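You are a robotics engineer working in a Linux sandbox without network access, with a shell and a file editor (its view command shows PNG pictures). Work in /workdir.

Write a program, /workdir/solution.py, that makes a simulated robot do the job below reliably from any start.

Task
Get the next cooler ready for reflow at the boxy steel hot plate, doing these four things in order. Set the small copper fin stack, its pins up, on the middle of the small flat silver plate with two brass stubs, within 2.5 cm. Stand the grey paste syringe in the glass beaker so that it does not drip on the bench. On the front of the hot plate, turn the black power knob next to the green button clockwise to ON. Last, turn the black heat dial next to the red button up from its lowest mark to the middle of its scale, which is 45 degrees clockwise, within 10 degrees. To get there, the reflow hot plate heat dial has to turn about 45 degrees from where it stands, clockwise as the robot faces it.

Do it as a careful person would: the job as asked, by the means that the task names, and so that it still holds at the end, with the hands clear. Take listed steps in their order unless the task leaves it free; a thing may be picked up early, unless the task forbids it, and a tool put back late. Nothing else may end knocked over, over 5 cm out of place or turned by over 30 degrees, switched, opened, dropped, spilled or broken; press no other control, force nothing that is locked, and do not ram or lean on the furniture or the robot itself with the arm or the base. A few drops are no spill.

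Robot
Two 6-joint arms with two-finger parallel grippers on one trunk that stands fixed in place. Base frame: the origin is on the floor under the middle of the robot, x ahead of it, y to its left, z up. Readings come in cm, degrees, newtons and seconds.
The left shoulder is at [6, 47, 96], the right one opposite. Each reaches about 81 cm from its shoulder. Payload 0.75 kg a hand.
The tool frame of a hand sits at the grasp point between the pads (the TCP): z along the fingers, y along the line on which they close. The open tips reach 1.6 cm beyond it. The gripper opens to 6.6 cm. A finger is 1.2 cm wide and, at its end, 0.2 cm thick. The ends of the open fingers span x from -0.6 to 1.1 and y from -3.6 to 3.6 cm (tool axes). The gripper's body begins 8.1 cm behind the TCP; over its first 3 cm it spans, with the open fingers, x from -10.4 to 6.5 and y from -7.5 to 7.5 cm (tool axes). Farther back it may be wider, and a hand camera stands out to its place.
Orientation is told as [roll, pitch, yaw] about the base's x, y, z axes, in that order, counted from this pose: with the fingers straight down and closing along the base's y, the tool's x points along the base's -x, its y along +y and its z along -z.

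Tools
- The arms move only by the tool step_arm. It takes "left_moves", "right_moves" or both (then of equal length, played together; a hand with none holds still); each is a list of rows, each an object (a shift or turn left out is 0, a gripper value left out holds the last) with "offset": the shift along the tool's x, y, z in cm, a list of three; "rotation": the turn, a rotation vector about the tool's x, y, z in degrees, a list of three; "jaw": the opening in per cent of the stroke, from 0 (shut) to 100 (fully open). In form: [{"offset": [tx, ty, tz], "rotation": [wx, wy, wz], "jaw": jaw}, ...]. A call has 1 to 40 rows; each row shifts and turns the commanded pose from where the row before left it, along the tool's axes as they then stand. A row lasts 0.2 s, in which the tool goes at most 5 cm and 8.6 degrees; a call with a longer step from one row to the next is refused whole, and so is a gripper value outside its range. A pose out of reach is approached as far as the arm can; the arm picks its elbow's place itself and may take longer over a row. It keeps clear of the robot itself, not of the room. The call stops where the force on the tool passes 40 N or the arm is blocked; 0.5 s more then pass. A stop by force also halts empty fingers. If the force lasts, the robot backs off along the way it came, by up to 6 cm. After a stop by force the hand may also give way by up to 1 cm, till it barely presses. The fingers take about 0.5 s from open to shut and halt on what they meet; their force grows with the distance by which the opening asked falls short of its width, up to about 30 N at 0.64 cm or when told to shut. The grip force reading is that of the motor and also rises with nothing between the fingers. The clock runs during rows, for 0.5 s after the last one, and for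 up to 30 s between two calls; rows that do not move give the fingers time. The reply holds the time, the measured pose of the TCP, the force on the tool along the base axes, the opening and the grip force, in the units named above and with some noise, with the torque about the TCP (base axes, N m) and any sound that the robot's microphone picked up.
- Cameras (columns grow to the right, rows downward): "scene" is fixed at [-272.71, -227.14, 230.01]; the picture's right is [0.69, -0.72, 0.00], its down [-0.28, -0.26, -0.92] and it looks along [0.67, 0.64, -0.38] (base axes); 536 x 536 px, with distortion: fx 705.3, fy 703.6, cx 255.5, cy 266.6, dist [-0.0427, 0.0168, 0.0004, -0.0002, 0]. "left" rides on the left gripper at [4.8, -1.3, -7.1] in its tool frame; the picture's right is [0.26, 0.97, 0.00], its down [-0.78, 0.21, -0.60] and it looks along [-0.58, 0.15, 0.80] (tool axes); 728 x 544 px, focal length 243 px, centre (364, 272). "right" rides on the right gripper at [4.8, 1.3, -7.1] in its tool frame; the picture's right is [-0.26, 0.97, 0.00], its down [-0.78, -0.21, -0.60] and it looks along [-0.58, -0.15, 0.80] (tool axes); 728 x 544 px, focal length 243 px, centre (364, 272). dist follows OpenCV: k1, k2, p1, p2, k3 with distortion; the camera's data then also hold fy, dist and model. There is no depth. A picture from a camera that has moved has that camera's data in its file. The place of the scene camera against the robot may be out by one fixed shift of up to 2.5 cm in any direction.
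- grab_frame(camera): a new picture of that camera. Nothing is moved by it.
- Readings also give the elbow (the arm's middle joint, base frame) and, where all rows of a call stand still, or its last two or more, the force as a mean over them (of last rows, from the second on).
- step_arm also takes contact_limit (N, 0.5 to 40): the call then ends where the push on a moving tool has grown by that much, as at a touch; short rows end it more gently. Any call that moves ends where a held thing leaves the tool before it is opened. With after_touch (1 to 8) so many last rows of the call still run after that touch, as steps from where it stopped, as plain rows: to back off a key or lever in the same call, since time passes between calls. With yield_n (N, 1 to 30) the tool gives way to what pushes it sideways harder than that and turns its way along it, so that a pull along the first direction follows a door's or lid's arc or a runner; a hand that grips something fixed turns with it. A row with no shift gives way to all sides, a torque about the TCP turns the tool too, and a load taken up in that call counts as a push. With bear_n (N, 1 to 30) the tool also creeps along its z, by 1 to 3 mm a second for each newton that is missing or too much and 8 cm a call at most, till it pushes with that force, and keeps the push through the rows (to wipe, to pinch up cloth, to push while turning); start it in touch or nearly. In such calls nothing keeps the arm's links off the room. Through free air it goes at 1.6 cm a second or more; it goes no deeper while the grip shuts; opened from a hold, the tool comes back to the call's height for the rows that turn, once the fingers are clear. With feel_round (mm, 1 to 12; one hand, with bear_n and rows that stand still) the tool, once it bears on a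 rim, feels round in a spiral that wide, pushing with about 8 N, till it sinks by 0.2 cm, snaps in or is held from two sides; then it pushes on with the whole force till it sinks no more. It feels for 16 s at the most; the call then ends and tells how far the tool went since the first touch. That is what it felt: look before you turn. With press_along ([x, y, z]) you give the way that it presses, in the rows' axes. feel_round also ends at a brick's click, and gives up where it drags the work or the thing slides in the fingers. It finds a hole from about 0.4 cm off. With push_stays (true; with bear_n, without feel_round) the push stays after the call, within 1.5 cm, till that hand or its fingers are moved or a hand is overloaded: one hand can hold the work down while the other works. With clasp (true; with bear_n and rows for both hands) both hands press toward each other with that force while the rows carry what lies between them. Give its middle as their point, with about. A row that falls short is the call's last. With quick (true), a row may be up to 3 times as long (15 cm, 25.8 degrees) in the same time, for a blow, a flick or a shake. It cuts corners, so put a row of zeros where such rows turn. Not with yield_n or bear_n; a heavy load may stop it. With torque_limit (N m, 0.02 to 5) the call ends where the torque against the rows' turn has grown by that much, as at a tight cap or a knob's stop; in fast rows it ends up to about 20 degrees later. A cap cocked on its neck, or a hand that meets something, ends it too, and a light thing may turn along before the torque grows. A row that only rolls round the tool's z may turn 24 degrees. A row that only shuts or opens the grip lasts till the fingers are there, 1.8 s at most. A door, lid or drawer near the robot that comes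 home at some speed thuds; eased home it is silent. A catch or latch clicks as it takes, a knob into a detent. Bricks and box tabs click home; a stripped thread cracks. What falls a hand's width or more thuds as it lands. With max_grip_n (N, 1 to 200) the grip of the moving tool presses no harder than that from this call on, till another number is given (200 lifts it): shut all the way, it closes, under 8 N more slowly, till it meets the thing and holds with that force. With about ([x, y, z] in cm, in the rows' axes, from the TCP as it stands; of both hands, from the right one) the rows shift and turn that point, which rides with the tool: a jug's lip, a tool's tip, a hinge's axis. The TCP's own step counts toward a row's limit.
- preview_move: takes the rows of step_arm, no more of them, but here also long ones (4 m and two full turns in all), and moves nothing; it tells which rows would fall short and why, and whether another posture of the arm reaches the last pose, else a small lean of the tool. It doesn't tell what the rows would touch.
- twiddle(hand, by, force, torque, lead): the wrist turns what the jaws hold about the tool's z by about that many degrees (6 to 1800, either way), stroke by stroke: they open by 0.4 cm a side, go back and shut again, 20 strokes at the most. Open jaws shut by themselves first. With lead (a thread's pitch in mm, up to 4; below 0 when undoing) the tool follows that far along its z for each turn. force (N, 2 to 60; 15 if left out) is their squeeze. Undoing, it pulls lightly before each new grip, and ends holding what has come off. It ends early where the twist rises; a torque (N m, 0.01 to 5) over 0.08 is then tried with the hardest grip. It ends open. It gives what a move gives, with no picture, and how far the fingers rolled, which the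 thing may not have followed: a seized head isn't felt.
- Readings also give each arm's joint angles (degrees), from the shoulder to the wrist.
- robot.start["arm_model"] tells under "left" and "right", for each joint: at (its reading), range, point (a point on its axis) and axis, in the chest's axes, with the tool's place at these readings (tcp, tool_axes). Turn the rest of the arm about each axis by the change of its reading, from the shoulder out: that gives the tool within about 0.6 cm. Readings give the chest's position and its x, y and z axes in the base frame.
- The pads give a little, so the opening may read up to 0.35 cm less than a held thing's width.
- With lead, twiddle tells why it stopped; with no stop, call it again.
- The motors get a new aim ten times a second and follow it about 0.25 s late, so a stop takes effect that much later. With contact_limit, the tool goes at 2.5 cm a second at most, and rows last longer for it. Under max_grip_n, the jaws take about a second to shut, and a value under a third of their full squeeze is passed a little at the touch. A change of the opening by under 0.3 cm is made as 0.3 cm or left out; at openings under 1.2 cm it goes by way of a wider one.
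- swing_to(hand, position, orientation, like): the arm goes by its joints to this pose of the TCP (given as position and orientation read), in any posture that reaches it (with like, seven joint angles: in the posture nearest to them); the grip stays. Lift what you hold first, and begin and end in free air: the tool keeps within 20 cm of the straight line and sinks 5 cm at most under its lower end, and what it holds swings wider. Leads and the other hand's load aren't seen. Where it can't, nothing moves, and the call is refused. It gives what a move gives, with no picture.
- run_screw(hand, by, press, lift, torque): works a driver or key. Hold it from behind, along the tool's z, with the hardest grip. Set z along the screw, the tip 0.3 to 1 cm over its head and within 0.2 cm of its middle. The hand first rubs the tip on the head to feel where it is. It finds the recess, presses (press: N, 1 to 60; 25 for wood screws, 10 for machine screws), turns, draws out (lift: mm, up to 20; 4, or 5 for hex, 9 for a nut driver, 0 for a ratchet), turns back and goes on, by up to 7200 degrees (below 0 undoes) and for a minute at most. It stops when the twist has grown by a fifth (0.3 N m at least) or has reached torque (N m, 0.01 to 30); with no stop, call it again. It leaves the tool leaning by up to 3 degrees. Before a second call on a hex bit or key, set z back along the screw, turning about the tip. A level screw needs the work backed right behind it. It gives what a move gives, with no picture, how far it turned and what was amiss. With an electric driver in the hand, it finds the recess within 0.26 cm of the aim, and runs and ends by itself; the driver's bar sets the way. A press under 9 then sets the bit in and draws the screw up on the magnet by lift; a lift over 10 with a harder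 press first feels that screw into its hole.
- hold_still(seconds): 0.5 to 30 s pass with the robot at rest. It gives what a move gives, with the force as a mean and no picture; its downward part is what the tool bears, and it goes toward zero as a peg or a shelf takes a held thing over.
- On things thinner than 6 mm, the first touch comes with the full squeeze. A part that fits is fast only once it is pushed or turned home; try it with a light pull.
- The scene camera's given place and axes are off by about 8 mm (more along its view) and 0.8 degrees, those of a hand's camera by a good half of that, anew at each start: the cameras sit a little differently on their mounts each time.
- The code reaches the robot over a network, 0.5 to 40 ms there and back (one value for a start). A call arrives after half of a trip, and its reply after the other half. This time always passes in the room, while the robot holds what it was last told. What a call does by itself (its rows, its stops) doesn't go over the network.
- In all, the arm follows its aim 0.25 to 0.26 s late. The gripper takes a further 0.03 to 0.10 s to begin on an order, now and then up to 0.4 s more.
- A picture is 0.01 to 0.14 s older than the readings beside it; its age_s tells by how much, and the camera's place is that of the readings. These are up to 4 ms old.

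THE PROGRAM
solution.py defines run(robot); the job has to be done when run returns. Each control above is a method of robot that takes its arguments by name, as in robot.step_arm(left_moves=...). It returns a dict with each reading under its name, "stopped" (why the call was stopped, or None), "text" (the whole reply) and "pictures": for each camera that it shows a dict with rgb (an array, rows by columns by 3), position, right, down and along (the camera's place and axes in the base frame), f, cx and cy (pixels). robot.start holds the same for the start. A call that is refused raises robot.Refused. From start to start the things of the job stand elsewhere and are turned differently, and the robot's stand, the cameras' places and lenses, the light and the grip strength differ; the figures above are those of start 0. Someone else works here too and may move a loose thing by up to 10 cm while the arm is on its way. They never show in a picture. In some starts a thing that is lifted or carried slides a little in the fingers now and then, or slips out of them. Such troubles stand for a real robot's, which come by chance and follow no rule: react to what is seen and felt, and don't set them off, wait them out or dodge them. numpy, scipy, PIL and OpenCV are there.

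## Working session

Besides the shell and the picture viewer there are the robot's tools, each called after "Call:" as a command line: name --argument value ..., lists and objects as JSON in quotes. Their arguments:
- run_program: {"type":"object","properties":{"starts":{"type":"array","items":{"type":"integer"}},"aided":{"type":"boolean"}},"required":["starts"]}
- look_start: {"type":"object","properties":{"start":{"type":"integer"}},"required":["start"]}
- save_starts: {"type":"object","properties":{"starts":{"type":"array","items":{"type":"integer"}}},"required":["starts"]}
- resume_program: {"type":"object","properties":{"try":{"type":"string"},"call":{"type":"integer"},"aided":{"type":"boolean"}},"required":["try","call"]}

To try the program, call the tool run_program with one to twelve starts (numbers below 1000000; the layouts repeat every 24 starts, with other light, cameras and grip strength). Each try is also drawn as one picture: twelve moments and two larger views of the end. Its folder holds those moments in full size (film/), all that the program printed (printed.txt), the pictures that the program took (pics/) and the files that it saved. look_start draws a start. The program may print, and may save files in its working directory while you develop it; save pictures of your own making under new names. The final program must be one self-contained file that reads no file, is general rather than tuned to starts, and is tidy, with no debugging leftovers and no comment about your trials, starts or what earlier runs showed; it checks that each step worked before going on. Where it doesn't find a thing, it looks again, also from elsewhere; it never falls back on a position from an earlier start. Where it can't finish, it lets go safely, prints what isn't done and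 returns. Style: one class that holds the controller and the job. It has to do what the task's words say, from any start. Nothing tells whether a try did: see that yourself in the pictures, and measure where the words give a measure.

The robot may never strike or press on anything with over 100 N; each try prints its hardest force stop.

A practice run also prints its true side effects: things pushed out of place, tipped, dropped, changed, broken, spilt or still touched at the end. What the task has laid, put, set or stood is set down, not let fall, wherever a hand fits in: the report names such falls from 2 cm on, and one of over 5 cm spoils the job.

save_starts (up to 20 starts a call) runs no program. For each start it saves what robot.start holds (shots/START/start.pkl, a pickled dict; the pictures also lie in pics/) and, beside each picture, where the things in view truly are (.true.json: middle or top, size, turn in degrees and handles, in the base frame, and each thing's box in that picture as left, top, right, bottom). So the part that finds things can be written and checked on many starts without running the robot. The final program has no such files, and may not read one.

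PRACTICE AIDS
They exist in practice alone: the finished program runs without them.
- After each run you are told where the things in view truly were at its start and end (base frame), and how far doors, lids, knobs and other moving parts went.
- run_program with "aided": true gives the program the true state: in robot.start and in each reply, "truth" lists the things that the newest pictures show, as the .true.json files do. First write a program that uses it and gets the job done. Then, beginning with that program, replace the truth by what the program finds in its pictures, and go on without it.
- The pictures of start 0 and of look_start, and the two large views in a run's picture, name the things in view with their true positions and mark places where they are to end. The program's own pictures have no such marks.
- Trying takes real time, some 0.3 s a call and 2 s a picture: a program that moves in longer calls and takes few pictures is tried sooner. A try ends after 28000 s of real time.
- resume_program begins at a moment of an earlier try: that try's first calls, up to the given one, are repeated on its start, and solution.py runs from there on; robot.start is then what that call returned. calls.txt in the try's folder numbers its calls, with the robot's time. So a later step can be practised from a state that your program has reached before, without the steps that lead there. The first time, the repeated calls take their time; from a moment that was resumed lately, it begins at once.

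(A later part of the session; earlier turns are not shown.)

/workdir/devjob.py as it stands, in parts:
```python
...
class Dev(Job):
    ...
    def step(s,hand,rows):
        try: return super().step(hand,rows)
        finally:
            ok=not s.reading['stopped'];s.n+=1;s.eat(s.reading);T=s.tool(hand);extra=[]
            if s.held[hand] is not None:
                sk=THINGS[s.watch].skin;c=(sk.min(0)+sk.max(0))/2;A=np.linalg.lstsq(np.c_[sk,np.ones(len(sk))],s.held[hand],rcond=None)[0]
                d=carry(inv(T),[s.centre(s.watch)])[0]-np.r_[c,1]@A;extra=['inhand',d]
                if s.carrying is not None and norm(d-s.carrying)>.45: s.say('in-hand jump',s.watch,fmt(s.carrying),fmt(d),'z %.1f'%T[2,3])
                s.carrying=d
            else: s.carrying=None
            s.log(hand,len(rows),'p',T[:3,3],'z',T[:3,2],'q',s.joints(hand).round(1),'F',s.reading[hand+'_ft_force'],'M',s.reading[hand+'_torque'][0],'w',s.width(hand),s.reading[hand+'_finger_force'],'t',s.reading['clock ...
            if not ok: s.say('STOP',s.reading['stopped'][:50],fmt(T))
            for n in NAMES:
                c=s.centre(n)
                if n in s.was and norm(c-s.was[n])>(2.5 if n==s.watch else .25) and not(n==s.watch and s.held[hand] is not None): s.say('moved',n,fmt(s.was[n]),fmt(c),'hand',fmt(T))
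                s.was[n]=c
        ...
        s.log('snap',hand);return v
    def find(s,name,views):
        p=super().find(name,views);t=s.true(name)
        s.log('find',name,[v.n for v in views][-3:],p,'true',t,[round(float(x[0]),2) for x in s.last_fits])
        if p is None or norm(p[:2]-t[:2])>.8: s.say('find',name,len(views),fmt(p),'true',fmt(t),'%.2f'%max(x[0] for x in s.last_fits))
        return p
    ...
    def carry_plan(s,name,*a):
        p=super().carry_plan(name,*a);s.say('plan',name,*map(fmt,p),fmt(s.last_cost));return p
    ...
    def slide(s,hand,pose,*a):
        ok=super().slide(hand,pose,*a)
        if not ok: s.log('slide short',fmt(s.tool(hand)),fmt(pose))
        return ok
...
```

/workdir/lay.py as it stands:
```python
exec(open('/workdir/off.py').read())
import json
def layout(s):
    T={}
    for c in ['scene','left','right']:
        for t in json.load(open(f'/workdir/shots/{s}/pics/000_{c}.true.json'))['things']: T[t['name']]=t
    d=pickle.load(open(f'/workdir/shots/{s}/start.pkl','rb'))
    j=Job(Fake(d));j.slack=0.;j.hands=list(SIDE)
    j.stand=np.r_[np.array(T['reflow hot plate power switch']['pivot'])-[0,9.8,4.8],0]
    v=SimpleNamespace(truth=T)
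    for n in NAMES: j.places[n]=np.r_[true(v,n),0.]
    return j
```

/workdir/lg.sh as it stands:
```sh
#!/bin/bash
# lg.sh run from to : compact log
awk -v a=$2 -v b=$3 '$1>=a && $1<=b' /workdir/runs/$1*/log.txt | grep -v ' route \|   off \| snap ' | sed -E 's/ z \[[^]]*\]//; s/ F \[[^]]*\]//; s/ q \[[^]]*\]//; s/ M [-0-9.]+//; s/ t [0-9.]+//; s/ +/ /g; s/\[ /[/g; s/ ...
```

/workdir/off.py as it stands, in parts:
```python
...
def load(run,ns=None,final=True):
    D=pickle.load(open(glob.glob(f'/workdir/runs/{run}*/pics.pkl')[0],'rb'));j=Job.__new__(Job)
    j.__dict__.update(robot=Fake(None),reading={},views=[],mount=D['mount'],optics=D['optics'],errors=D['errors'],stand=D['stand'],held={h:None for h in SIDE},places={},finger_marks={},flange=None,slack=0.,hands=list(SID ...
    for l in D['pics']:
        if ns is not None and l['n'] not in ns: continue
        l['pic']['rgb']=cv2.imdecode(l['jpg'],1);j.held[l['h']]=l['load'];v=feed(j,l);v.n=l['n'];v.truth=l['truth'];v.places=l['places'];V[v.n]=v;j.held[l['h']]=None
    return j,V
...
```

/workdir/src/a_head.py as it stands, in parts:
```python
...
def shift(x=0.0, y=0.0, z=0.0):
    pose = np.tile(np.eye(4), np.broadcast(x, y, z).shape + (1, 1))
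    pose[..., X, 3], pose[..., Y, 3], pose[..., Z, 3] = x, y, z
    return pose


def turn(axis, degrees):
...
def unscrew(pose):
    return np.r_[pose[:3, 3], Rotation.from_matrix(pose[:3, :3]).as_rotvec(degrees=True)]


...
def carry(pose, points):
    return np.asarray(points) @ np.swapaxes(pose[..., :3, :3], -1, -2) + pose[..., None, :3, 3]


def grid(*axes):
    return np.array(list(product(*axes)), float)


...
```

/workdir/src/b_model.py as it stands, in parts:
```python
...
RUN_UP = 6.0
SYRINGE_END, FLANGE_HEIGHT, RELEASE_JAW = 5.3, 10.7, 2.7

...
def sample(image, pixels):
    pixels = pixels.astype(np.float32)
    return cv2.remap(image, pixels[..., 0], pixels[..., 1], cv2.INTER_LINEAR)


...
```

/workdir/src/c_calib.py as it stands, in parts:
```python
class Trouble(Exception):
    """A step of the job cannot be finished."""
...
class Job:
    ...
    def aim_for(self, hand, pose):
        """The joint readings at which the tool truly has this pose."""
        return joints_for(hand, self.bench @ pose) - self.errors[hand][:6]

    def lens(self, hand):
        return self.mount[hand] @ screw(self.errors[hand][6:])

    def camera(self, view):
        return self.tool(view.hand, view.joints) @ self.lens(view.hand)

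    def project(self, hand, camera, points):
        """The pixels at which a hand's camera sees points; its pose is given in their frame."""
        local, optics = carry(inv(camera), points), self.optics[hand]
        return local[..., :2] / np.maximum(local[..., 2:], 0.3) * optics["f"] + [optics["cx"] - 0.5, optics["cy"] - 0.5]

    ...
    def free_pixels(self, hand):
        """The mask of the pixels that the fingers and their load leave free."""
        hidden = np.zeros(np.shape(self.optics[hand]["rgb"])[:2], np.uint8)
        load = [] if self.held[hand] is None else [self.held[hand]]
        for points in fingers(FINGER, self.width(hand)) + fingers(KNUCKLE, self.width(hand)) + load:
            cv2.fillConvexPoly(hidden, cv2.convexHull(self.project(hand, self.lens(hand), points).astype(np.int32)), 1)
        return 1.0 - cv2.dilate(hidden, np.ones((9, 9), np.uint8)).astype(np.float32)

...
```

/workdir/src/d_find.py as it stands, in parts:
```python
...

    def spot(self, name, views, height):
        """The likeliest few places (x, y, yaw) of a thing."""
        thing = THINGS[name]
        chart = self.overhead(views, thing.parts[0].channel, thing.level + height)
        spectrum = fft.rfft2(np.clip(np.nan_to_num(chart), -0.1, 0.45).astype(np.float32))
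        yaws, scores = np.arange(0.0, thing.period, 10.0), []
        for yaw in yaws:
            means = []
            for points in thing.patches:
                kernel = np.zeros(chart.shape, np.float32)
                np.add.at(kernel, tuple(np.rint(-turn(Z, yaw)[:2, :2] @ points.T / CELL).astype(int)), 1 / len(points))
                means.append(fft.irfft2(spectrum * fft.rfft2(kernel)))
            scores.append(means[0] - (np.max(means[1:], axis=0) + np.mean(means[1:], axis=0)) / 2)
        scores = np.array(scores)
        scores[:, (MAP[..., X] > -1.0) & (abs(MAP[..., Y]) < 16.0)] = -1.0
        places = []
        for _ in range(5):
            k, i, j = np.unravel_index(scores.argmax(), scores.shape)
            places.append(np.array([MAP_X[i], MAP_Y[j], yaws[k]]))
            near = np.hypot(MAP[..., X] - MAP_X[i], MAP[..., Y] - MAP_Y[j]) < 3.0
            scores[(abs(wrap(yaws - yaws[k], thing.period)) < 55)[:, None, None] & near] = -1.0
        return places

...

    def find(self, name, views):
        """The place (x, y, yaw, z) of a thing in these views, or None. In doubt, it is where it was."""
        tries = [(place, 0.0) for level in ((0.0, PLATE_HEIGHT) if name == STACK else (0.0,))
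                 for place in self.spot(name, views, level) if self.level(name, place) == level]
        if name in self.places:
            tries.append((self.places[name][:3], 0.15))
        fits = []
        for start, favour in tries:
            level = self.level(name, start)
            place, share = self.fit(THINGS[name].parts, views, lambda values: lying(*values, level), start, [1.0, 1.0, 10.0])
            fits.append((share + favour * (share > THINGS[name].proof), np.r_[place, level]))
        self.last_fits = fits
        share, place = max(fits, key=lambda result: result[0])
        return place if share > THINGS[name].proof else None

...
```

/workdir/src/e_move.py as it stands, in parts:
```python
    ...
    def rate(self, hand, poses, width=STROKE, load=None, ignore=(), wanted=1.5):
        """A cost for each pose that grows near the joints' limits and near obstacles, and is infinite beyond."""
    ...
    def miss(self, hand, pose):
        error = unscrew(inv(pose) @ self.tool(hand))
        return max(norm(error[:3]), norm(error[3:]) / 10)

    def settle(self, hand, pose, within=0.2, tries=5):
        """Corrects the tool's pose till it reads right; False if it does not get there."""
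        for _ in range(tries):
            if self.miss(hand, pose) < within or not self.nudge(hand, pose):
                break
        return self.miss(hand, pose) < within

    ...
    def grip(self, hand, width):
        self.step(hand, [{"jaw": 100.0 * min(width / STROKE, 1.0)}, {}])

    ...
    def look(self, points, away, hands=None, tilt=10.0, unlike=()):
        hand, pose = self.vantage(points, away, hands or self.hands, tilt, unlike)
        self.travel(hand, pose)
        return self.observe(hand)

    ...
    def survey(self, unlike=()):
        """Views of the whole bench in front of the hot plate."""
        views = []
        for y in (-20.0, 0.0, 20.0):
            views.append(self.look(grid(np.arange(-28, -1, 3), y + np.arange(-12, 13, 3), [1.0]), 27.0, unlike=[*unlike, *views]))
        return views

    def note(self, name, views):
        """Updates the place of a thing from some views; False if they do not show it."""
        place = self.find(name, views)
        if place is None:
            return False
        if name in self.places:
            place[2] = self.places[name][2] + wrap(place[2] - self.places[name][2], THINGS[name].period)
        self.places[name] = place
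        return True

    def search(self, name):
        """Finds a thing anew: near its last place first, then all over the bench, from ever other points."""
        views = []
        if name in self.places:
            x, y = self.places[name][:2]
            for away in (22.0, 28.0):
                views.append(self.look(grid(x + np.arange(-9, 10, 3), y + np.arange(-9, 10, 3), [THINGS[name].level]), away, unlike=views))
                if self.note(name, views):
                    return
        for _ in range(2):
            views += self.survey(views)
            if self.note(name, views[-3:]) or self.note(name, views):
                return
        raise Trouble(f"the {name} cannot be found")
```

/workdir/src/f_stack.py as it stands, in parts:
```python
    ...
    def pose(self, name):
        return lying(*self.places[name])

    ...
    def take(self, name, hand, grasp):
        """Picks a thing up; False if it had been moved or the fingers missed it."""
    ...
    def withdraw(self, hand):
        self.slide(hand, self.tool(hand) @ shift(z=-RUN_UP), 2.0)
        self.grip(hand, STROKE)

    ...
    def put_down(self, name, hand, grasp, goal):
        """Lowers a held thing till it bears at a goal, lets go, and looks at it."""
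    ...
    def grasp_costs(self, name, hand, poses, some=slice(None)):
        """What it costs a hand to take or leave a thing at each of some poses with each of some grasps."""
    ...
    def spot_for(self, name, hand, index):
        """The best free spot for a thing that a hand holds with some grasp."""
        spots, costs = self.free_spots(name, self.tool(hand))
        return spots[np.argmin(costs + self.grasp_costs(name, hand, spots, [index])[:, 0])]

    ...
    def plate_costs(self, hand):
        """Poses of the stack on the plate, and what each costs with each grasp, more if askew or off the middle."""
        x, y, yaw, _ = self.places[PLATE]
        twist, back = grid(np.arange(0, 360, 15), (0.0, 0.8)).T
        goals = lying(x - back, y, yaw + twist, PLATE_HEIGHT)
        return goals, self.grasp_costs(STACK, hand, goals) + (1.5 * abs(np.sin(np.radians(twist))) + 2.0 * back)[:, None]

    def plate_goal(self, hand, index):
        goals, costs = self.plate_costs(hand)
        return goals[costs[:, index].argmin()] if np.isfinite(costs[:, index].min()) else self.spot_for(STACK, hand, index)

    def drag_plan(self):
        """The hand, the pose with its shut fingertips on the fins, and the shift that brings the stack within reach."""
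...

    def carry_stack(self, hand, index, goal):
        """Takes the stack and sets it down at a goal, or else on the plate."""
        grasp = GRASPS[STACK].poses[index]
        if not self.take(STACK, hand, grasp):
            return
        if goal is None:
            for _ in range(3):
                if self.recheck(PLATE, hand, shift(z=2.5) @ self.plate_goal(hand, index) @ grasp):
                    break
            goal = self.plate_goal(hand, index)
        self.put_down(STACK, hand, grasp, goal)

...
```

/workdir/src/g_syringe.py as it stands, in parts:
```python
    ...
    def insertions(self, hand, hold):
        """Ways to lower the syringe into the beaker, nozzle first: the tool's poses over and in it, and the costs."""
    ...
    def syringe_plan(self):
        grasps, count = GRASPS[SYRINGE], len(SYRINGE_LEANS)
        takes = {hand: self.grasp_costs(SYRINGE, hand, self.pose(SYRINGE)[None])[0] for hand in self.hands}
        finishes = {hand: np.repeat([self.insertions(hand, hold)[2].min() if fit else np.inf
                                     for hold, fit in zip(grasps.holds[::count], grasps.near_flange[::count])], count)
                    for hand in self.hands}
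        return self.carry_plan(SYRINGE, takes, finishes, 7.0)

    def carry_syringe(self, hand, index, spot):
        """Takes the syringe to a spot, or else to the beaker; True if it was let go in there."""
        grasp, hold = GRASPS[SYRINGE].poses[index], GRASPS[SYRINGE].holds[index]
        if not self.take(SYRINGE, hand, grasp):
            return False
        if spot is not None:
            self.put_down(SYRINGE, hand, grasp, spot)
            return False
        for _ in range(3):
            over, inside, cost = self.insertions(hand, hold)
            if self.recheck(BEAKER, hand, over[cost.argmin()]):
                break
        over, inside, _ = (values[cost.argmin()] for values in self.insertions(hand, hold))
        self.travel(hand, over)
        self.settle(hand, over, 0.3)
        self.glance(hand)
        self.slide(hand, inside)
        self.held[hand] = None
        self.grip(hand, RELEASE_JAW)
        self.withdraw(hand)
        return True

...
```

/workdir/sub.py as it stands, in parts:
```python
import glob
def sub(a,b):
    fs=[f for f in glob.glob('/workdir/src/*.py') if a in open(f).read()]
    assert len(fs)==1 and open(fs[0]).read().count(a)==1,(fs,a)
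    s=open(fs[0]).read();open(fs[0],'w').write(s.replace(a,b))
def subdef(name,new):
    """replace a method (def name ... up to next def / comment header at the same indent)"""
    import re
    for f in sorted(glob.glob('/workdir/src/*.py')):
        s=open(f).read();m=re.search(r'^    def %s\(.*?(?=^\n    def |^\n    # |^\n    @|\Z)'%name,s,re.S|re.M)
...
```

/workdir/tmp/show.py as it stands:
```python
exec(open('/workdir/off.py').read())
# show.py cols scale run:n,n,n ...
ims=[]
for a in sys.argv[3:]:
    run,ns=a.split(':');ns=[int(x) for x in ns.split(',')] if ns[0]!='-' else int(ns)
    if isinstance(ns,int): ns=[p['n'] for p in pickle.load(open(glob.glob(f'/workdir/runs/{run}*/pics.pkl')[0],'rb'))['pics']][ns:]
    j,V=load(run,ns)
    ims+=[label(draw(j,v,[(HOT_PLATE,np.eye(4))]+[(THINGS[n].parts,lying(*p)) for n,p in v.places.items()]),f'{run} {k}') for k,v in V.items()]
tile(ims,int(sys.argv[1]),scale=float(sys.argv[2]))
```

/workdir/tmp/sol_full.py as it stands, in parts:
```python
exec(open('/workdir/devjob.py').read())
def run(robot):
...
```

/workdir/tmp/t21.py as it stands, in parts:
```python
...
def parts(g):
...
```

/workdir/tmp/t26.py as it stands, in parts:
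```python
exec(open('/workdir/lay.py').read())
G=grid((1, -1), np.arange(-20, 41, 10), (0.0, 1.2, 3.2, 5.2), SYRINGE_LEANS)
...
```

View /workdir/tmp/a.png

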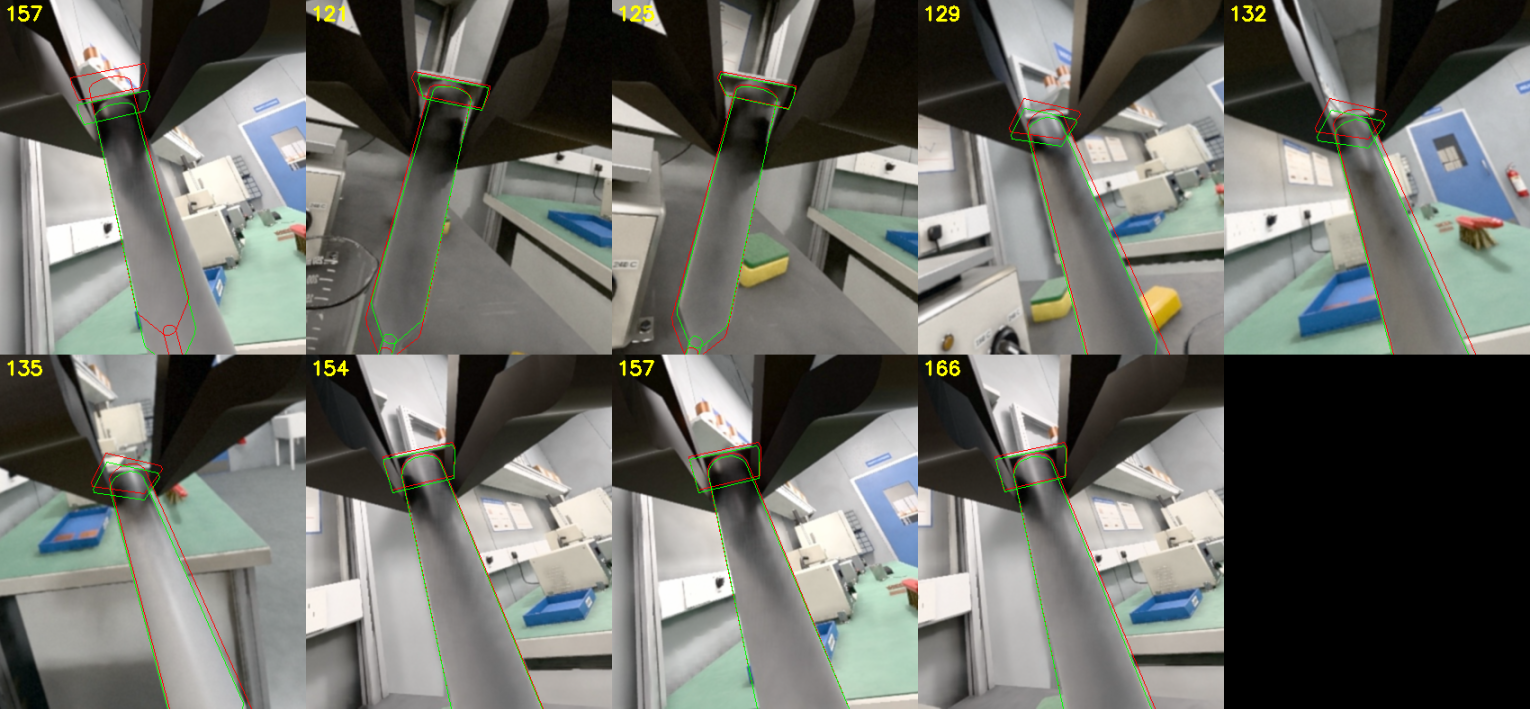

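```bash
cd /workdir; sed -i "s#runs/{run}\*/pics.pkl#runs/{run}/pics.pkl#" off.py tmp/show.py; sed -i 's#runs/$1\*/#runs/$1/#' lg.sh; python - <<'E'
from sub import *
sub('= 5.3, 10.7, 2.7','= 5.3, 10.7, 4.0')
sub('''    def spot(self, name, views, height):
        """The likeliest few places (x, y, yaw) of a thing."""''','''    def spot(self, name, views, height, within):
        """The likeliest few places (x, y, yaw) of a thing, within some distance of its last place."""''')
sub('''        scores[:, (MAP[..., X] > -1.0) & (abs(MAP[..., Y]) < 16.0)] = -1.0
''','''        scores[:, (MAP[..., X] > -1.0) & (abs(MAP[..., Y]) < 16.0) | (MAP[..., X] < -30.0) | (abs(MAP[..., Y]) > 40.0)] = -1.0
        if name in self.places:
            scores[:, norm(MAP[..., :2] - self.places[name][:2], axis=-1) > within] = -1.0
''')
sub('def find(self, name, views):','def find(self, name, views, within):')
sub('self.spot(name, views, level) if','self.spot(name, views, level, within) if')
sub('''    def note(self, name, views):
        """Updates the place of a thing from some views; False if they do not show it."""
        place = self.find(name, views)''','''    def note(self, name, views, within=13.0):
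        """Updates the place of a thing from some views; False if they do not show it near its last place."""
        place = self.find(name, views, within)''')
subdef('search','''
    def search(self, name):
        """Finds a thing anew: near its last place first, then all over the bench, from ever other points."""
        views = []
        if name in self.places:
            x, y = self.places[name][:2]
            for away in (22.0, 26.0, 30.0):
                views.append(self.look(grid(x + np.arange(-9, 10, 3), y + np.arange(-9, 10, 3), [THINGS[name].level]), away, unlike=views))
                if len(views) > 1 and self.note(name, views, 16.0):
                    return
        for _ in range(2):
            views += self.survey(views)
            if self.note(name, views[-3:], np.inf) or self.note(name, views, np.inf):
                return
        raise Trouble(f"the {name} cannot be found")
''')
subdef('recheck','''
    def peek(self, name, hand, pose, unlike):
        """A view of a thing past the load in the hand, from as near to a pose as may be."""
        moves = grid(np.arange(-12, 13, 3), np.arange(-12, 13, 3), (0.0, 2.0, 4.5), (-25, 0, 25), (-54, -36, -18, 0, 18, 36, 54))
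        poses = shift(*(pose[:3, 3] + moves[:, :3]).T) @ turn(Z, moves[:, 3]) @ shift(*-pose[:3, 3]) @ pose @ turn(Y, moves[:, 4])
        cameras = poses @ self.lens(hand)
        corners = carry(self.pose(name), THINGS[name].parts[0].points)
        outline = np.vstack([corners, (corners + np.roll(corners, 1, axis=0)) / 2, (corners + np.roll(corners, 2, axis=0)) / 2])
        sight = cameras[:, :3, 3] - outline.mean(axis=0)
        cost = -14 * sample(self.free_pixels(hand), self.project(hand, cameras, outline)).mean(axis=1)
        cost += norm(moves * [1.0, 1.0, 2.0, 0.15, 0.15], axis=1) / 5 + np.maximum(40 - arc(sight[:, Z], norm(sight[:, :2], axis=1)), 0) / 5
        for view in unlike:
            cost += 4 * np.exp(-norm(cameras[:, :3, 3] - self.camera(view)[:3, 3], axis=1) / 6)
        some = np.argsort(cost)[:1200]
        cost = cost[some] + self.rate(hand, poses[some], self.width(hand), self.held[hand])
        if np.isfinite(cost.min()):
            self.travel(hand, poses[some[cost.argmin()]])
        return self.observe(hand)

    def recheck(self, name, hand, goal):
        """Makes sure of the place of the thing that a load is to go to; goal() gives the tool's pose over it."""
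        views = []
        for _ in range(4):
            before = self.places[name].copy()
            views.append(self.peek(name, hand, goal(), views))
            if self.note(name, views[-2:]) and norm((self.places[name] - before)[:2]) < 1.0:
                return True
        return False
''')
subdef('carry_stack','''
    def carry_stack(self, hand, index, spot):
        """Takes the stack and sets it down on a spot, or else on the plate."""
        grasp = GRASPS[STACK].poses[index]
        if not self.take(STACK, hand, grasp):
            return
        if spot is not None:
            self.put_down(STACK, hand, grasp, spot)
        elif self.recheck(PLATE, hand, lambda: shift(z=2.5) @ self.plate_goal(hand, index) @ grasp):
            self.put_down(STACK, hand, grasp, self.plate_goal(hand, index))
        else:
            self.put_down(STACK, hand, grasp, self.spot_for(STACK, hand, index))
            self.search(PLATE)
''')
subdef('carry_syringe','''
    def insertion(self, hand, hold):
        over, inside, cost = self.insertions(hand, hold)
        return over[cost.argmin()], inside[cost.argmin()], cost.min()

    def insert(self, hand, hold):
        """Lowers the held syringe into the beaker and lets go; False, still holding it, if it does not go in."""
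        if not self.recheck(BEAKER, hand, lambda: self.insertion(hand, hold)[0]):
            return False
        over, inside, cost = self.insertion(hand, hold)
        if not np.isfinite(cost):
            return False
        self.travel(hand, over)
        self.settle(hand, over, 0.3)
        if not self.slide(hand, inside) and self.miss(hand, inside) > 2.5:
            self.slide(hand, over)
            return False
        self.held[hand] = None
        self.grip(hand, RELEASE_JAW)
        self.withdraw(hand)
        return True

    def carry_syringe(self, hand, index, spot):
        """Takes the syringe to a spot, or else to the beaker; True if it was let go in there."""
        grasp = GRASPS[SYRINGE].poses[index]
        if not self.take(SYRINGE, hand, grasp):
            return False
        if spot is not None:
            self.put_down(SYRINGE, hand, grasp, spot)
            return False
        if self.insert(hand, GRASPS[SYRINGE].holds[index]):
            return True
        self.put_down(SYRINGE, hand, grasp, self.spot_for(SYRINGE, hand, index))
        self.search(BEAKER)
        return False
''')
s=open('devjob.py').read()
s=s.replace("def find(s,name,views):\n        p=super().find(name,views)","def find(s,name,views,w):\n        p=super().find(name,views,w)")
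s=s.replace("norm(d-s.carrying)>.45:","norm(d-s.carrying)>.45 and T[2,3]<26:")
open('devjob.py','w').write(s)
E
cat > tmp/t29.py <<'E'
exec(open('/workdir/lay.py').read())
class J(Job):
    def travel(s,h,p): s.p=p
    def observe(s,h): return SimpleNamespace(hand=h,joints=s.aim_for(h,s.p))
    def width(s,h): return s.w
def rep(j,name,h,goal):
    vs=[];out=[]
    for k in range(2):
        j.p=goal;v=j.peek(name,h,goal,vs);vs.append(v);cam=j.camera(v);o=carry(j.pose(name),THINGS[name].parts[0].points);o=np.vstack([o,(o+np.roll(o,1,0))/2,(o+np.roll(o,2,0))/2]);d=cam[:3,3]-o.mean(0);u=unscrew(inv(goal)@j.p)
        out.append('seen %.2f d %.0f el %.0f move %.0f/%.0f'%(sample(j.free_pixels(h),j.project(h,cam,o)[None]).mean(),norm(d),arc(d[2],norm(d[:2])),norm(u[:3]),norm(u[3:])))
    return ', '.join(out)
for s in map(int,sys.argv[1:]):
    j=layout(s);j.__class__=J;j.w=6.6
    for k in range(4):
        takes={h:j.grasp_costs(STACK,h,j.pose(STACK)[None])[0] for h in j.hands}
        if min(c.min() for c in takes.values())>4:
            h,touch,pull=j.drag_plan();j.places[STACK][:2]+=pull[:2,3];continue
        h,i,spot=j.carry_plan(STACK,takes,{h:j.plate_costs(h)[1].min(axis=0) for h in j.hands},5.)
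        if spot is None: break
        j.places[STACK]=np.r_[spot[:2,3],arc(spot[1,0],spot[0,0]),0]
    g=GRASPS[STACK].poses[i];del j.places[STACK];j.held[h]=carry(inv(g),THINGS[STACK].skin);j.w=4.9
    a=rep(j,PLATE,h,shift(z=2.5)@j.plate_goal(h,i)@g);j.held[h]=None
    j.places[STACK]=j.places[PLATE]+[0,0,0,1.4]
    h,i,spot=j.syringe_plan();g=GRASPS[SYRINGE].poses[i];del j.places[SYRINGE];j.held[h]=carry(inv(g),THINGS[SYRINGE].skin);j.w=1.7
    print(s,a,'|',rep(j,BEAKER,h,j.insertion(h,GRASPS[SYRINGE].holds[i])[0]),flush=True)
E
(python tmp/t29.py $(seq 0 11) > tmp/o1 &  python tmp/t29.py $(seq 12 23) > tmp/o2; wait); cat tmp/o1 tmp/o2 | sed -E 's/ +/ /g; s/\[ /[/g; s/seen //g; s/move //g'
```

```text
0 1.00 d 23 el 38 13/36, 1.00 d 23 el 38 14/44 | 1.00 d 20 el 45 9/59, 1.00 d 22 el 40 12/59
1 1.00 d 20 el 48 11/54, 1.00 d 20 el 49 14/59 | 1.00 d 21 el 40 9/36, 1.00 d 19 el 46 8/36
2 0.88 d 15 el 44 7/25, 1.00 d 23 el 37 14/44 | 1.00 d 19 el 46 7/44, 1.00 d 20 el 43 9/36
3 1.00 d 20 el 51 10/54, 1.00 d 19 el 48 13/44 | 1.00 d 20 el 40 9/44, 1.00 d 20 el 40 11/44
4 1.00 d 17 el 50 11/18, 1.00 d 19 el 43 12/44 | 1.00 d 19 el 54 7/54, 1.00 d 20 el 41 9/44
5 1.00 d 20 el 46 10/59, 1.00 d 21 el 44 11/59 | 1.00 d 19 el 46 8/44, 1.00 d 20 el 44 9/44
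6 1.00 d 22 el 43 13/44, 1.00 d 24 el 39 15/36 | 1.00 d 19 el 50 7/59, 1.00 d 20 el 47 9/59
7 1.00 d 19 el 36 10/25, 1.00 d 25 el 31 15/44 | 1.00 d 19 el 51 7/36, 1.00 d 21 el 43 9/18
8 1.00 d 22 el 43 12/36, 1.00 d 20 el 52 11/59 | 1.00 d 19 el 55 7/54, 1.00 d 20 el 40 9/44
9 1.00 d 20 el 50 9/54, 1.00 d 21 el 47 11/59 | 1.00 d 20 el 42 9/36, 1.00 d 20 el 41 9/44
10 1.00 d 20 el 37 11/44, 1.00 d 20 el 41 12/59 | 1.00 d 19 el 51 7/36, 1.00 d 21 el 43 9/18
11 1.00 d 23 el 38 13/36, 1.00 d 25 el 42 14/44 | 1.00 d 19 el 46 7/44, 1.00 d 20 el 44 9/44
12 1.00 d 17 el 41 8/25, 1.00 d 27 el 36 16/44 | 1.00 d 20 el 70 8/36, 1.00 d 21 el 64 9/59
13 1.00 d 19 el 57 9/54, 1.00 d 18 el 46 12/36 | 1.00 d 21 el 40 9/36, 1.00 d 24 el 41 13/44
14 1.00 d 21 el 44 11/54, 1.00 d 21 el 44 15/59 | 1.00 d 19 el 51 7/36, 1.00 d 21 el 42 9/18
15 1.00 d 22 el 42 12/59, 1.00 d 23 el 36 16/18 | 1.00 d 19 el 45 9/44, 1.00 d 20 el 41 9/44
16 1.00 d 19 el 42 11/36, 1.00 d 22 el 41 14/25 | 1.00 d 19 el 46 7/44, 1.00 d 20 el 44 9/44
17 1.00 d 19 el 36 11/25, 0.75 d 10 el 43 3/25 | 1.00 d 20 el 73 9/54, 1.00 d 21 el 66 9/59
18 1.00 d 17 el 52 9/54, 1.00 d 22 el 43 13/44 | 1.00 d 20 el 43 8/36, 1.00 d 20 el 42 9/44
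19 1.00 d 17 el 37 5/31, 0.88 d 16 el 40 7/25 | 1.00 d 20 el 50 8/59, 1.00 d 20 el 50 9/54
20 1.00 d 17 el 41 8/0, 1.00 d 23 el 40 12/59 | 1.00 d 21 el 64 11/36, 1.00 d 23 el 55 12/31
21 0.88 d 16 el 45 5/25, 1.00 d 20 el 34 12/0 | 1.00 d 19 el 53 7/59, 1.00 d 23 el 40 13/44
22 1.00 d 19 el 56 9/54, 1.00 d 23 el 41 14/44 | 1.00 d 19 el 46 7/44, 1.00 d 20 el 42 9/44
23 1.00 d 20 el 48 11/59, 1.00 d 22 el 43 14/59 | 1.00 d 19 el 51 7/36, 1.00 d 21 el 42 9/18
```

Call:
run_program --starts '[15,21,0,1,12,19]' --aided true

```text
start 15: the program ran to its end; ended at 493 s after 257 calls; force stops 0; side effects: none; picture: runs/015_start15/film.png
truly, at the start (base frame, cm): pasted fin stack middle [60.9, -6.4, 86.1], turned 145.0 degrees; dull cold plate middle [52.9, 5.9, 85.7], turned 17.0 degrees; paste syringe middle [63.8, -20.2, 85.9], turned -106.0 degrees; glass beaker middle [44.7, -23.5, 89.7], turned -68.0 degrees; force stand middle [-138.1, -27.8, 97.5], turned -90.0 degrees; reflow hot plate power switch middle [66.8, -5.2, 89.8], turned to 0.0 degrees (shut 0.0, open 90.0); reflow hot plate heat dial middle [66.8, -25.8, 91.0], turned to 0.0 degrees (shut 0.0, open 90.0); reflow hot plate stop button middle [67.3, -18.4, 89.8], slid to -0.0 (shut 0.0, open 0.4); reflow hot plate start button middle [67.3, -12.8, 89.8], slid to -0.0 (shut 0.0, open 0.4)
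truly, at the end (base frame, cm): pasted fin stack middle [52.2, 5.6, 87.5], turned -163.0 degrees; dull cold plate middle [52.9, 5.8, 85.7], turned 17.0 degrees; paste syringe middle [45.1, -23.0, 90.7], turned 149.0 degrees; glass beaker middle [44.3, -23.0, 89.7], turned -63.0 degrees; force stand middle [-138.1, -27.8, 97.5], turned -90.0 degrees; reflow hot plate power switch middle [66.8, -5.2, 89.8], turned to 90.0 degrees (shut 0.0, open 90.0); reflow hot plate heat dial middle [66.8, -25.8, 91.0], turned to 44.7 degrees (shut 0.0, open 90.0); new filter cartridge middle [55.0, 42.0, 87.0], turned -87.0 degrees; contact thermometer middle [62.0, -38.6, 86.2], turned 70.0 degrees
truly, parts that move: reflow hot plate power switch turns from 0 (shut) to 90 (open) degrees: 0 at the start, 0 to 90 on the way, 90 at the end; reflow hot plate heat dial turns from 0 (shut) to 90 (open) degrees: 0 at the start, 0 to 44.7 on the way, 44.7 at the end; reflow hot plate stop button slides from 0 (shut) to 4 (open) mm: -0 at the start, -0 to -0 on the way, -0 at the end; reflow hot plate start button slides from 0 (shut) to 4 (open) mm: -0 at the start, -0 to -0 on the way, -0 at the end; fume extractor filter door turns from 0 (shut) to 110 (open) degrees: 0 at the start, 0 to 0 on the way, 0 at the end; fume extractor power switch turns from 0 (shut) to 90 (open) degrees: 0 at the start, 0 to 0 on the way, 0 at the end; soldering bench solder drawer slides from 0 (shut) to 384 (open) mm: 0 at the start, 0 to 0 on the way, 0 at the end
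46 drag right P[-12.   0.   0.]
49 moved fin stack [-7.6  8.6  1.1] [-16.5   9.1   1.1] hand P[-11.8   7.3   8. ]
50 find fin stack 1 None true [-16.5   9.1   1.1 146.    0. ] 0.15
57 plan fin stack left 33 None 1.5
74 in-hand jump fin stack [ 0.  -0.1 -0.3] [0.4 0.  0.2] z 8.6
94 find fin stack 1 [ -14.7   20.9 -163.     1.4] true [ -15.7   20.6    2.5 -163.     0. ] 0.85
94 stack off by 0.2
94 plan syringe right 34 None 9.6
130 moved beaker [-23.2  -8.5   4.8] [-23.6  -8.    4.7] hand P[-24.1  -7.6  10.7]
140 flange [-21.5  -8.4  10.7] 0.58 true [-22.8  -8.    5.7 149.   70. ]
165 stroke power knob right 28-64 cost 7.0 -> 62.5
170 pointer 57.9 true 62.5 0.7679491 0.7 [ 0.  -0.1 57.9]
188 stroke power knob right 82-92 cost 2.1 -> 90.0
190 pointer 84.8 true 90.0 0.8228104 0.7 [ 0.  -0.1 84.8]
193 pointer 84.7 true 90.0 0.87513185 0.8 [ 0.  -0.1 84.7]
209 stroke power knob right 85-92 cost 1.6 -> 90.0
211 pointer 84.3 true 90.0 0.8729801 0.8 [ 0.  -0.1 84.3]
214 pointer 84.0 true 90.0 0.8443887 0.8 [ 0.  -0.1 84. ]
234 stroke power knob right 84-92 cost 1.6 -> 90.0
236 pointer 85.3 true 90.0 0.76923585 0.7 [ 0.  -0.1 85.3]
254 stroke heat dial right 9-45 cost 0.7 -> 44.7
257 real 757 s, cpu 203, clock 493

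start 21: the program ran to its end; ended at 453 s after 221 calls; force stops 0; side effects: none; picture: runs/015_start21/film.png
truly, at the start (base frame, cm): pasted fin stack middle [57.2, -7.8, 86.1], turned 151.0 degrees; dull cold plate middle [46.2, 10.1, 85.7], turned 151.0 degrees; paste syringe middle [38.5, -16.6, 85.9], turned 144.0 degrees; glass beaker middle [52.2, -22.1, 89.7], turned -168.0 degrees; force stand middle [-143.1, -22.8, 97.5], turned -90.0 degrees; reflow hot plate power switch middle [61.8, -0.2, 89.8], turned to 0.0 degrees (shut 0.0, open 90.0); reflow hot plate heat dial middle [61.8, -20.8, 91.0], turned to 0.0 degrees (shut 0.0, open 90.0); contact thermometer middle [47.5, -40.1, 86.2], turned 70.0 degrees; reflow hot plate start button middle [62.3, -7.8, 89.8], slid to -0.0 (shut 0.0, open 0.4); reflow hot plate stop button middle [62.3, -13.4, 89.8], slid to -0.0 (shut 0.0, open 0.4)
truly, at the end (base frame, cm): pasted fin stack middle [46.8, 9.7, 87.5], turned -148.0 degrees; dull cold plate middle [46.2, 10.1, 85.7], turned 151.0 degrees; paste syringe middle [53.0, -22.4, 90.7], turned 137.0 degrees; glass beaker middle [52.2, -22.1, 89.7], turned -168.0 degrees; force stand middle [-143.1, -22.8, 97.5], turned -90.0 degrees; reflow hot plate power switch middle [61.8, -0.2, 89.8], turned to 90.0 degrees (shut 0.0, open 90.0); contact thermometer middle [47.5, -40.1, 86.2], turned 70.0 degrees; new filter cartridge middle [50.0, 47.0, 87.0], turned -87.0 degrees; fume extractor filter door middle [68.2, 44.5, 100.6], turned to 0.0 degrees (shut 0.0, open 110.0)
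truly, parts that move: reflow hot plate power switch turns from 0 (shut) to 90 (open) degrees: 0 at the start, 0 to 90 on the way, 90 at the end; reflow hot plate heat dial turns from 0 (shut) to 90 (open) degrees: 0 at the start, 0 to 45.9 on the way, 45.9 at the end; reflow hot plate start button slides from 0 (shut) to 4 (open) mm: -0 at the start, -0 to -0 on the way, -0 at the end; reflow hot plate stop button slides from 0 (shut) to 4 (open) mm: -0 at the start, -0 to -0 on the way, -0 at the end; fume extractor filter door turns from 0 (shut) to 110 (open) degrees: 0 at the start, 0 to 0 on the way, 0 at the end; soldering bench solder drawer slides from 0 (shut) to 384 (open) mm: 0 at the start, 0 to 0 on the way, 0 at the end
46 drag right P[-8.8 -3.6  0. ]
70 plan fin stack right 33 None 2.9
90 find cold plate 1 None true [-15.9  19.7 151. ] 0.57
109 find cold plate 1 None true [-15.9  19.7 151. ] 0.53
117 stack off by 0.2
117 plan syringe right 28 None 3.5
155 flange [ -8.6 -12.9  10.7] 0.66 true [ -9.9 -12.4   5.7 137.   73. ]
174 stroke power knob right 28-74 cost 7.4 -> 73.2
194 stroke power knob right 73-92 cost 1.2 -> 90.0
199 pointer None true 0.0 0.32903194 0.8 [-0.1 -0.1  3.7]
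218 stroke heat dial right 36-45 cost 5.0 -> 45.9
221 real 741 s, cpu 195, clock 453

start 0: the program ran to its end; ended at 516 s after 247 calls; force stops 0; side effects: none; picture: runs/015_start0/film.png
truly, at the start (base frame, cm): pasted fin stack middle [64.3, -15.5, 86.1], turned -70.0 degrees; dull cold plate middle [60.7, 8.8, 85.7], turned 129.0 degrees; paste syringe middle [50.8, -8.1, 85.9], turned -162.0 degrees; glass beaker middle [45.6, -28.1, 89.7], turned 90.0 degrees; force stand middle [-138.1, -27.8, 97.5], turned -90.0 degrees; reflow hot plate power switch middle [66.8, -5.2, 89.8], turned to 0.0 degrees (shut 0.0, open 90.0); reflow hot plate heat dial middle [66.8, -25.8, 91.0], turned to 0.0 degrees (shut 0.0, open 90.0)
truly, at the end (base frame, cm): pasted fin stack middle [61.3, 8.1, 87.5], turned -51.0 degrees; dull cold plate middle [60.7, 8.8, 85.7], turned 129.0 degrees; paste syringe middle [45.9, -27.0, 90.7], turned -95.0 degrees; glass beaker middle [45.6, -28.1, 89.7], turned 90.0 degrees; force stand middle [-138.1, -27.8, 97.5], turned -90.0 degrees; reflow hot plate power switch middle [66.8, -5.2, 89.8], turned to 90.0 degrees (shut 0.0, open 90.0); reflow hot plate heat dial middle [66.8, -25.8, 91.0], turned to 43.9 degrees (shut 0.0, open 90.0); new filter cartridge middle [55.0, 42.0, 87.0], turned -87.0 degrees; contact thermometer middle [60.9, -38.6, 86.2], turned 70.0 degrees
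truly, parts that move: reflow hot plate power switch turns from 0 (shut) to 90 (open) degrees: 0 at the start, 0 to 90 on the way, 90 at the end; reflow hot plate heat dial turns from 0 (shut) to 90 (open) degrees: 0 at the start, 0 to 43.9 on the way, 43.9 at the end; reflow hot plate start button slides from 0 (shut) to 4 (open) mm: -0 at the start, -0 to -0 on the way, -0 at the end; reflow hot plate stop button slides from 0 (shut) to 4 (open) mm: -0 at the start, -0 to -0 on the way, -0 at the end; fume extractor filter door turns from 0 (shut) to 110 (open) degrees: 0 at the start, 0 to 0 on the way, 0 at the end; soldering bench solder drawer slides from 0 (shut) to 384 (open) mm: 0 at the start, 0 to 0 on the way, 0 at the end; fume extractor power switch turns from 0 (shut) to 90 (open) degrees: 0 at the start, 0 to 0 on the way, 0 at the end; fume extractor fan turns from 0 (shut) to 360 (open) degrees: 0 at the start, 0 to 0 on the way, 0 at the end
46 drag right P[-12.   0.   0.]
72 plan fin stack right 9 P[-23.  14.   0.] 5.3
101 plan fin stack left 30 None 0.9
120 in-hand jump fin stack [ 0.1 -0.  -0.1] [ 0.4 -0.2  0.3] z 8.4
139 stack off by 0.0
139 plan syringe right 1 None 6.1
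143 find syringe 1 [-15.    7.6  17.3   0. ] true [ -17.1    6.9    0.9 -162.     0. ] 0.68
143 plan syringe right 112 None 3.5
146 plan syringe right 0 None 6.1
161 in-hand jump syringe [-0.2 -0.   0. ] [0.  0.  0.4] z 21.3
183 flange [-21.4 -10.5  10.7] 0.52 true [-22.  -12.    5.7 -95.   73. ]
202 stroke power knob right 28-64 cost 7.3 -> 63.8
222 stroke power knob right 63-92 cost 1.9 -> 90.0
244 stroke heat dial right 0-45 cost 0.5 -> 43.9
247 real 767 s, cpu 208, clock 516

start 1: the program ran to its end; ended at 445 s after 192 calls; force stops 0; side effects: none; picture: runs/015_start1/film.png
truly, at the start (base frame, cm): pasted fin stack middle [58.9, -9.0, 86.1], turned -33.0 degrees; dull cold plate middle [49.2, 14.0, 85.7], turned 54.0 degrees; paste syringe middle [45.2, -16.8, 85.9], turned 10.0 degrees; glass beaker middle [45.0, -23.9, 89.7], turned 90.0 degrees; force stand middle [-138.1, -17.8, 97.5], turned -90.0 degrees; reflow hot plate power switch middle [66.8, 4.8, 89.8], turned to 0.0 degrees (shut 0.0, open 90.0); reflow hot plate heat dial middle [66.8, -15.8, 91.0], turned to 0.0 degrees (shut 0.0, open 90.0); contact thermometer middle [52.5, -36.3, 86.2], turned 70.0 degrees
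truly, at the end (base frame, cm): pasted fin stack middle [49.0, 13.3, 87.5], turned -110.0 degrees; dull cold plate middle [49.2, 14.0, 85.7], turned 54.0 degrees; paste syringe middle [44.9, -23.5, 90.7], turned 81.0 degrees; glass beaker middle [45.0, -23.9, 89.7], turned 90.0 degrees; force stand middle [-138.1, -17.8, 97.5], turned -90.0 degrees; reflow hot plate power switch middle [66.8, 4.8, 89.8], turned to 90.0 degrees (shut 0.0, open 90.0); reflow hot plate heat dial middle [66.8, -15.8, 91.0], turned to 45.6 degrees (shut 0.0, open 90.0); contact thermometer middle [52.5, -36.3, 86.2], turned 70.0 degrees; new filter cartridge middle [55.0, 52.0, 87.0], turned -87.0 degrees
truly, parts that move: reflow hot plate power switch turns from 0 (shut) to 90 (open) degrees: 0 at the start, 0 to 90 on the way, 90 at the end; reflow hot plate heat dial turns from 0 (shut) to 90 (open) degrees: 0 at the start, 0 to 45.6 on the way, 45.6 at the end; reflow hot plate start button slides from 0 (shut) to 4 (open) mm: -0 at the start, -0 to -0 on the way, -0 at the end; reflow hot plate stop button slides from 0 (shut) to 4 (open) mm: -0 at the start, -0 to -0 on the way, -0 at the end; fume extractor filter door turns from 0 (shut) to 110 (open) degrees: 0 at the start, 0 to 0 on the way, 0 at the end; fume extractor power switch turns from 0 (shut) to 90 (open) degrees: 0 at the start, 0 to 0 on the way, 0 at the end; soldering bench solder drawer slides from 0 (shut) to 384 (open) mm: 0 at the start, 0 to 0 on the way, 0 at the end
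46 drag right P[-8.5  8.5  0. ]
49 moved fin stack [-9.  -4.   1.1] [-7.3  3.4  1.1] hand P[-11.6  -6.8   8.6]
50 plan fin stack left 34 None 4.1
84 stack off by 0.3
84 plan syringe right 87 None 5.3
124 flange [-22.4 -17.9  10.7] 0.73 true [-23.  -18.5   5.7  81.   90. ]
145 stroke power knob left 28-46 cost 8.3 -> 47.9
167 stroke power knob left 83-92 cost 5.3 -> 90.0
169 pointer 86.1 true 90.0 1.0685482 0.8 [ 0.  -0.  86.1]
189 stroke heat dial right 9-45 cost 0.5 -> 45.6
192 real 690 s, cpu 186, clock 445

start 12: the program ran to its end; ended at 449 s after 205 calls; force stops 0; side effects: none; picture: runs/015_start12/film.png
truly, at the start (base frame, cm): pasted fin stack middle [49.8, -21.8, 86.1], turned -80.0 degrees; dull cold plate middle [51.4, 4.6, 85.7], turned -27.0 degrees; paste syringe middle [34.8, -10.9, 85.9], turned 63.0 degrees; glass beaker middle [31.6, -35.5, 89.7], turned -174.0 degrees; force stand middle [-148.1, -17.8, 97.5], turned -90.0 degrees; reflow hot plate power switch middle [56.8, 4.8, 89.8], turned to 0.0 degrees (shut 0.0, open 90.0); reflow hot plate heat dial middle [56.8, -15.8, 91.0], turned to 0.0 degrees (shut 0.0, open 90.0); new filter cartridge middle [45.0, 52.0, 87.0], turned -87.0 degrees; fume extractor filter door middle [63.2, 49.5, 100.6], turned to 0.0 degrees (shut 0.0, open 110.0); contact thermometer middle [42.5, -38.2, 86.2], turned 70.0 degrees; fume extractor power switch middle [62.8, 56.0, 91.0], turned to 0.0 degrees (shut 0.0, open 90.0); reflow hot plate stop button middle [57.3, -8.4, 89.8], slid to -0.0 (shut 0.0, open 0.4)
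truly, at the end (base frame, cm): pasted fin stack middle [50.2, 4.5, 87.5], turned -161.0 degrees; dull cold plate middle [51.4, 4.6, 85.7], turned -26.0 degrees; paste syringe middle [31.4, -34.6, 90.7], turned -90.0 degrees; glass beaker middle [31.6, -35.5, 89.7], turned -174.0 degrees; force stand middle [-148.1, -17.8, 97.5], turned -90.0 degrees; reflow hot plate power switch middle [56.8, 4.8, 89.8], turned to 82.9 degrees (shut 0.0, open 90.0); reflow hot plate heat dial middle [56.8, -15.8, 91.0], turned to 0.0 degrees (shut 0.0, open 90.0); contact thermometer middle [42.5, -38.2, 86.2], turned 70.0 degrees; new filter cartridge middle [45.0, 52.0, 87.0], turned -87.0 degrees; fume extractor filter door middle [63.2, 49.5, 100.6], turned to 0.0 degrees (shut 0.0, open 110.0)
truly, parts that move: reflow hot plate power switch turns from 0 (shut) to 90 (open) degrees: 0 at the start, 0 to 82.9 on the way, 82.9 at the end; reflow hot plate heat dial turns from 0 (shut) to 90 (open) degrees: 0 at the start, 0 to 0 on the way, 0 at the end; fume extractor filter door turns from 0 (shut) to 110 (open) degrees: 0 at the start, 0 to 0 on the way, 0 at the end; fume extractor power switch turns from 0 (shut) to 90 (open) degrees: 0 at the start, 0 to 0 on the way, 0 at the end; reflow hot plate stop button slides from 0 (shut) to 4 (open) mm: -0 at the start, -0 to -0 on the way, -0 at the end; reflow hot plate start button slides from 0 (shut) to 4 (open) mm: -0 at the start, -0 to -0 on the way, -0 at the end; soldering bench solder drawer slides from 0 (shut) to 384 (open) mm: 0 at the start, 0 to 0 on the way, 0 at the end; soldering bench fins drawer slides from 0 (shut) to 384 (open) mm: 0 at the start, 0 to 0 on the way, 0 at the end
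46 plan fin stack right 15 None 2.5
82 stack off by 0.6
82 plan syringe right 280 None 3.7
124 flange [-27.4 -27.9  10.7] 0.64 true [-26.5 -29.6   5.7 -90.   72. ]
128 pointer 4.4 true 0.0 0.8659787 0.7 [0.  0.1 4.4]
143 stroke power knob left 28-55 cost 6.4 -> 54.8
166 stroke power knob right 65-74 cost 5.3 -> 74.9
188 stroke power knob right 74-83 cost 5.5 -> 82.9
190 pointer None true 82.9 0.4503417 0.8 [ 0.1 -0.1 81.9]
194 pointer None true 82.9 0.04610634 0.7 [-0.2  0.1 60.9]
197 pointer None true 82.9 -0.011628151 0.6 [-0.8  0.1 45.7]
201 pointer None true 82.9 0.23179603 0.7 [ 0.3 -0.3 88.6]
Stopped: the power knob cannot be read. Not done: turn the power on; turn the heat dial to the middle of its scale.
205 real 699 s, cpu 196, clock 449

start 19: the program ran to its end; ended at 554 s after 276 calls; force stops 0; side effects: none; picture: runs/015_start19/film.png
truly, at the start (base frame, cm): pasted fin stack middle [57.3, -6.3, 86.1], turned 71.0 degrees; dull cold plate middle [46.6, 11.1, 85.7], turned -77.0 degrees; paste syringe middle [45.5, -7.6, 85.9], turned -147.0 degrees; glass beaker middle [42.0, -21.8, 89.7], turned 156.0 degrees; force stand middle [-143.1, -17.8, 97.5], turned -90.0 degrees; reflow hot plate power switch middle [61.8, 4.8, 89.8], turned to 0.0 degrees (shut 0.0, open 90.0); reflow hot plate heat dial middle [61.8, -15.8, 91.0], turned to 0.0 degrees (shut 0.0, open 90.0); reflow hot plate stop button middle [62.4, -8.4, 89.8], slid to -0.0 (shut 0.0, open 0.4); reflow hot plate start button middle [62.4, -2.7, 89.8], slid to -0.0 (shut 0.0, open 0.4); contact thermometer middle [55.9, -28.6, 86.2], turned 70.0 degrees
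truly, at the end (base frame, cm): pasted fin stack middle [46.2, 11.8, 87.5], turned 58.0 degrees; dull cold plate middle [46.6, 11.1, 85.7], turned -77.0 degrees; paste syringe middle [42.5, -22.3, 90.7], turned 148.0 degrees; glass beaker middle [42.0, -21.8, 89.7], turned 156.0 degrees; force stand middle [-143.1, -17.8, 97.5], turned -90.0 degrees; reflow hot plate power switch middle [61.8, 4.8, 89.8], turned to 90.0 degrees (shut 0.0, open 90.0); reflow hot plate heat dial middle [61.8, -15.8, 91.0], turned to 45.4 degrees (shut 0.0, open 90.0); new filter cartridge middle [50.0, 52.0, 87.0], turned -87.0 degrees; contact thermometer middle [55.9, -28.6, 86.2], turned 70.0 degrees; fume extractor filter door middle [68.2, 49.5, 100.6], turned to 0.0 degrees (shut 0.0, open 110.0)
truly, parts that move: reflow hot plate power switch turns from 0 (shut) to 90 (open) degrees: 0 at the start, 0 to 90 on the way, 90 at the end; reflow hot plate heat dial turns from 0 (shut) to 90 (open) degrees: 0 at the start, 0 to 45.4 on the way, 45.4 at the end; reflow hot plate stop button slides from 0 (shut) to 4 (open) mm: -0 at the start, -0 to -0 on the way, -0 at the end; reflow hot plate start button slides from 0 (shut) to 4 (open) mm: -0 at the start, -0 to -0 on the way, -0 at the end; fume extractor filter door turns from 0 (shut) to 110 (open) degrees: 0 at the start, 0 to 0 on the way, 0 at the end; soldering bench solder drawer slides from 0 (shut) to 384 (open) mm: 0 at the start, 0 to 0 on the way, 0 at the end; soldering bench fins drawer slides from 0 (shut) to 384 (open) mm: 0 at the start, 0 to 0 on the way, 0 at the end
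46 drag right P[-3.5 -3.5  0. ]
69 plan fin stack right 15 None 5.5
84 in-hand jump fin stack [-0.  0.  0.] [ 5.5 -1.7  4.1] z 9.2
84 STOP stopped in row 4 (right hand): the held thing left P[-10.   -4.    9.2]
84 SLIP fin stack P[-10.   -4.    9.2]
89 fell to [-8.8 -5.2  1.1 59.   0. ]
96 plan fin stack right 10 P[-12.5 -10.    0. ] 17.5
127 plan fin stack right 12 P[-9.  6.  0.] 10.6
161 plan fin stack right 15 None 4.1
178 find cold plate 1 None true [-16.5  17.  -77. ] 0.50
197 stack off by 0.3
197 plan syringe right 28 None 3.8
212 in-hand jump syringe [ 0.  -0.1  0. ] [ 0.1 -0.1  0.5] z 21.0
235 flange [-19.2 -18.3  10.7] 0.56 true [-20.4 -17.3   5.7 148.   72. ]
253 stroke power knob left 46-92 cost 5.3 -> 90.0
273 stroke heat dial right 9-45 cost 0.4 -> 45.4
276 real 848 s, cpu 227, clock 554
```

```bash
cd /workdir; python tmp/show.py 4 0.55 015_start12:145,190,194,197,201 015_start15:94,167,190
```

```text
(no output)
```

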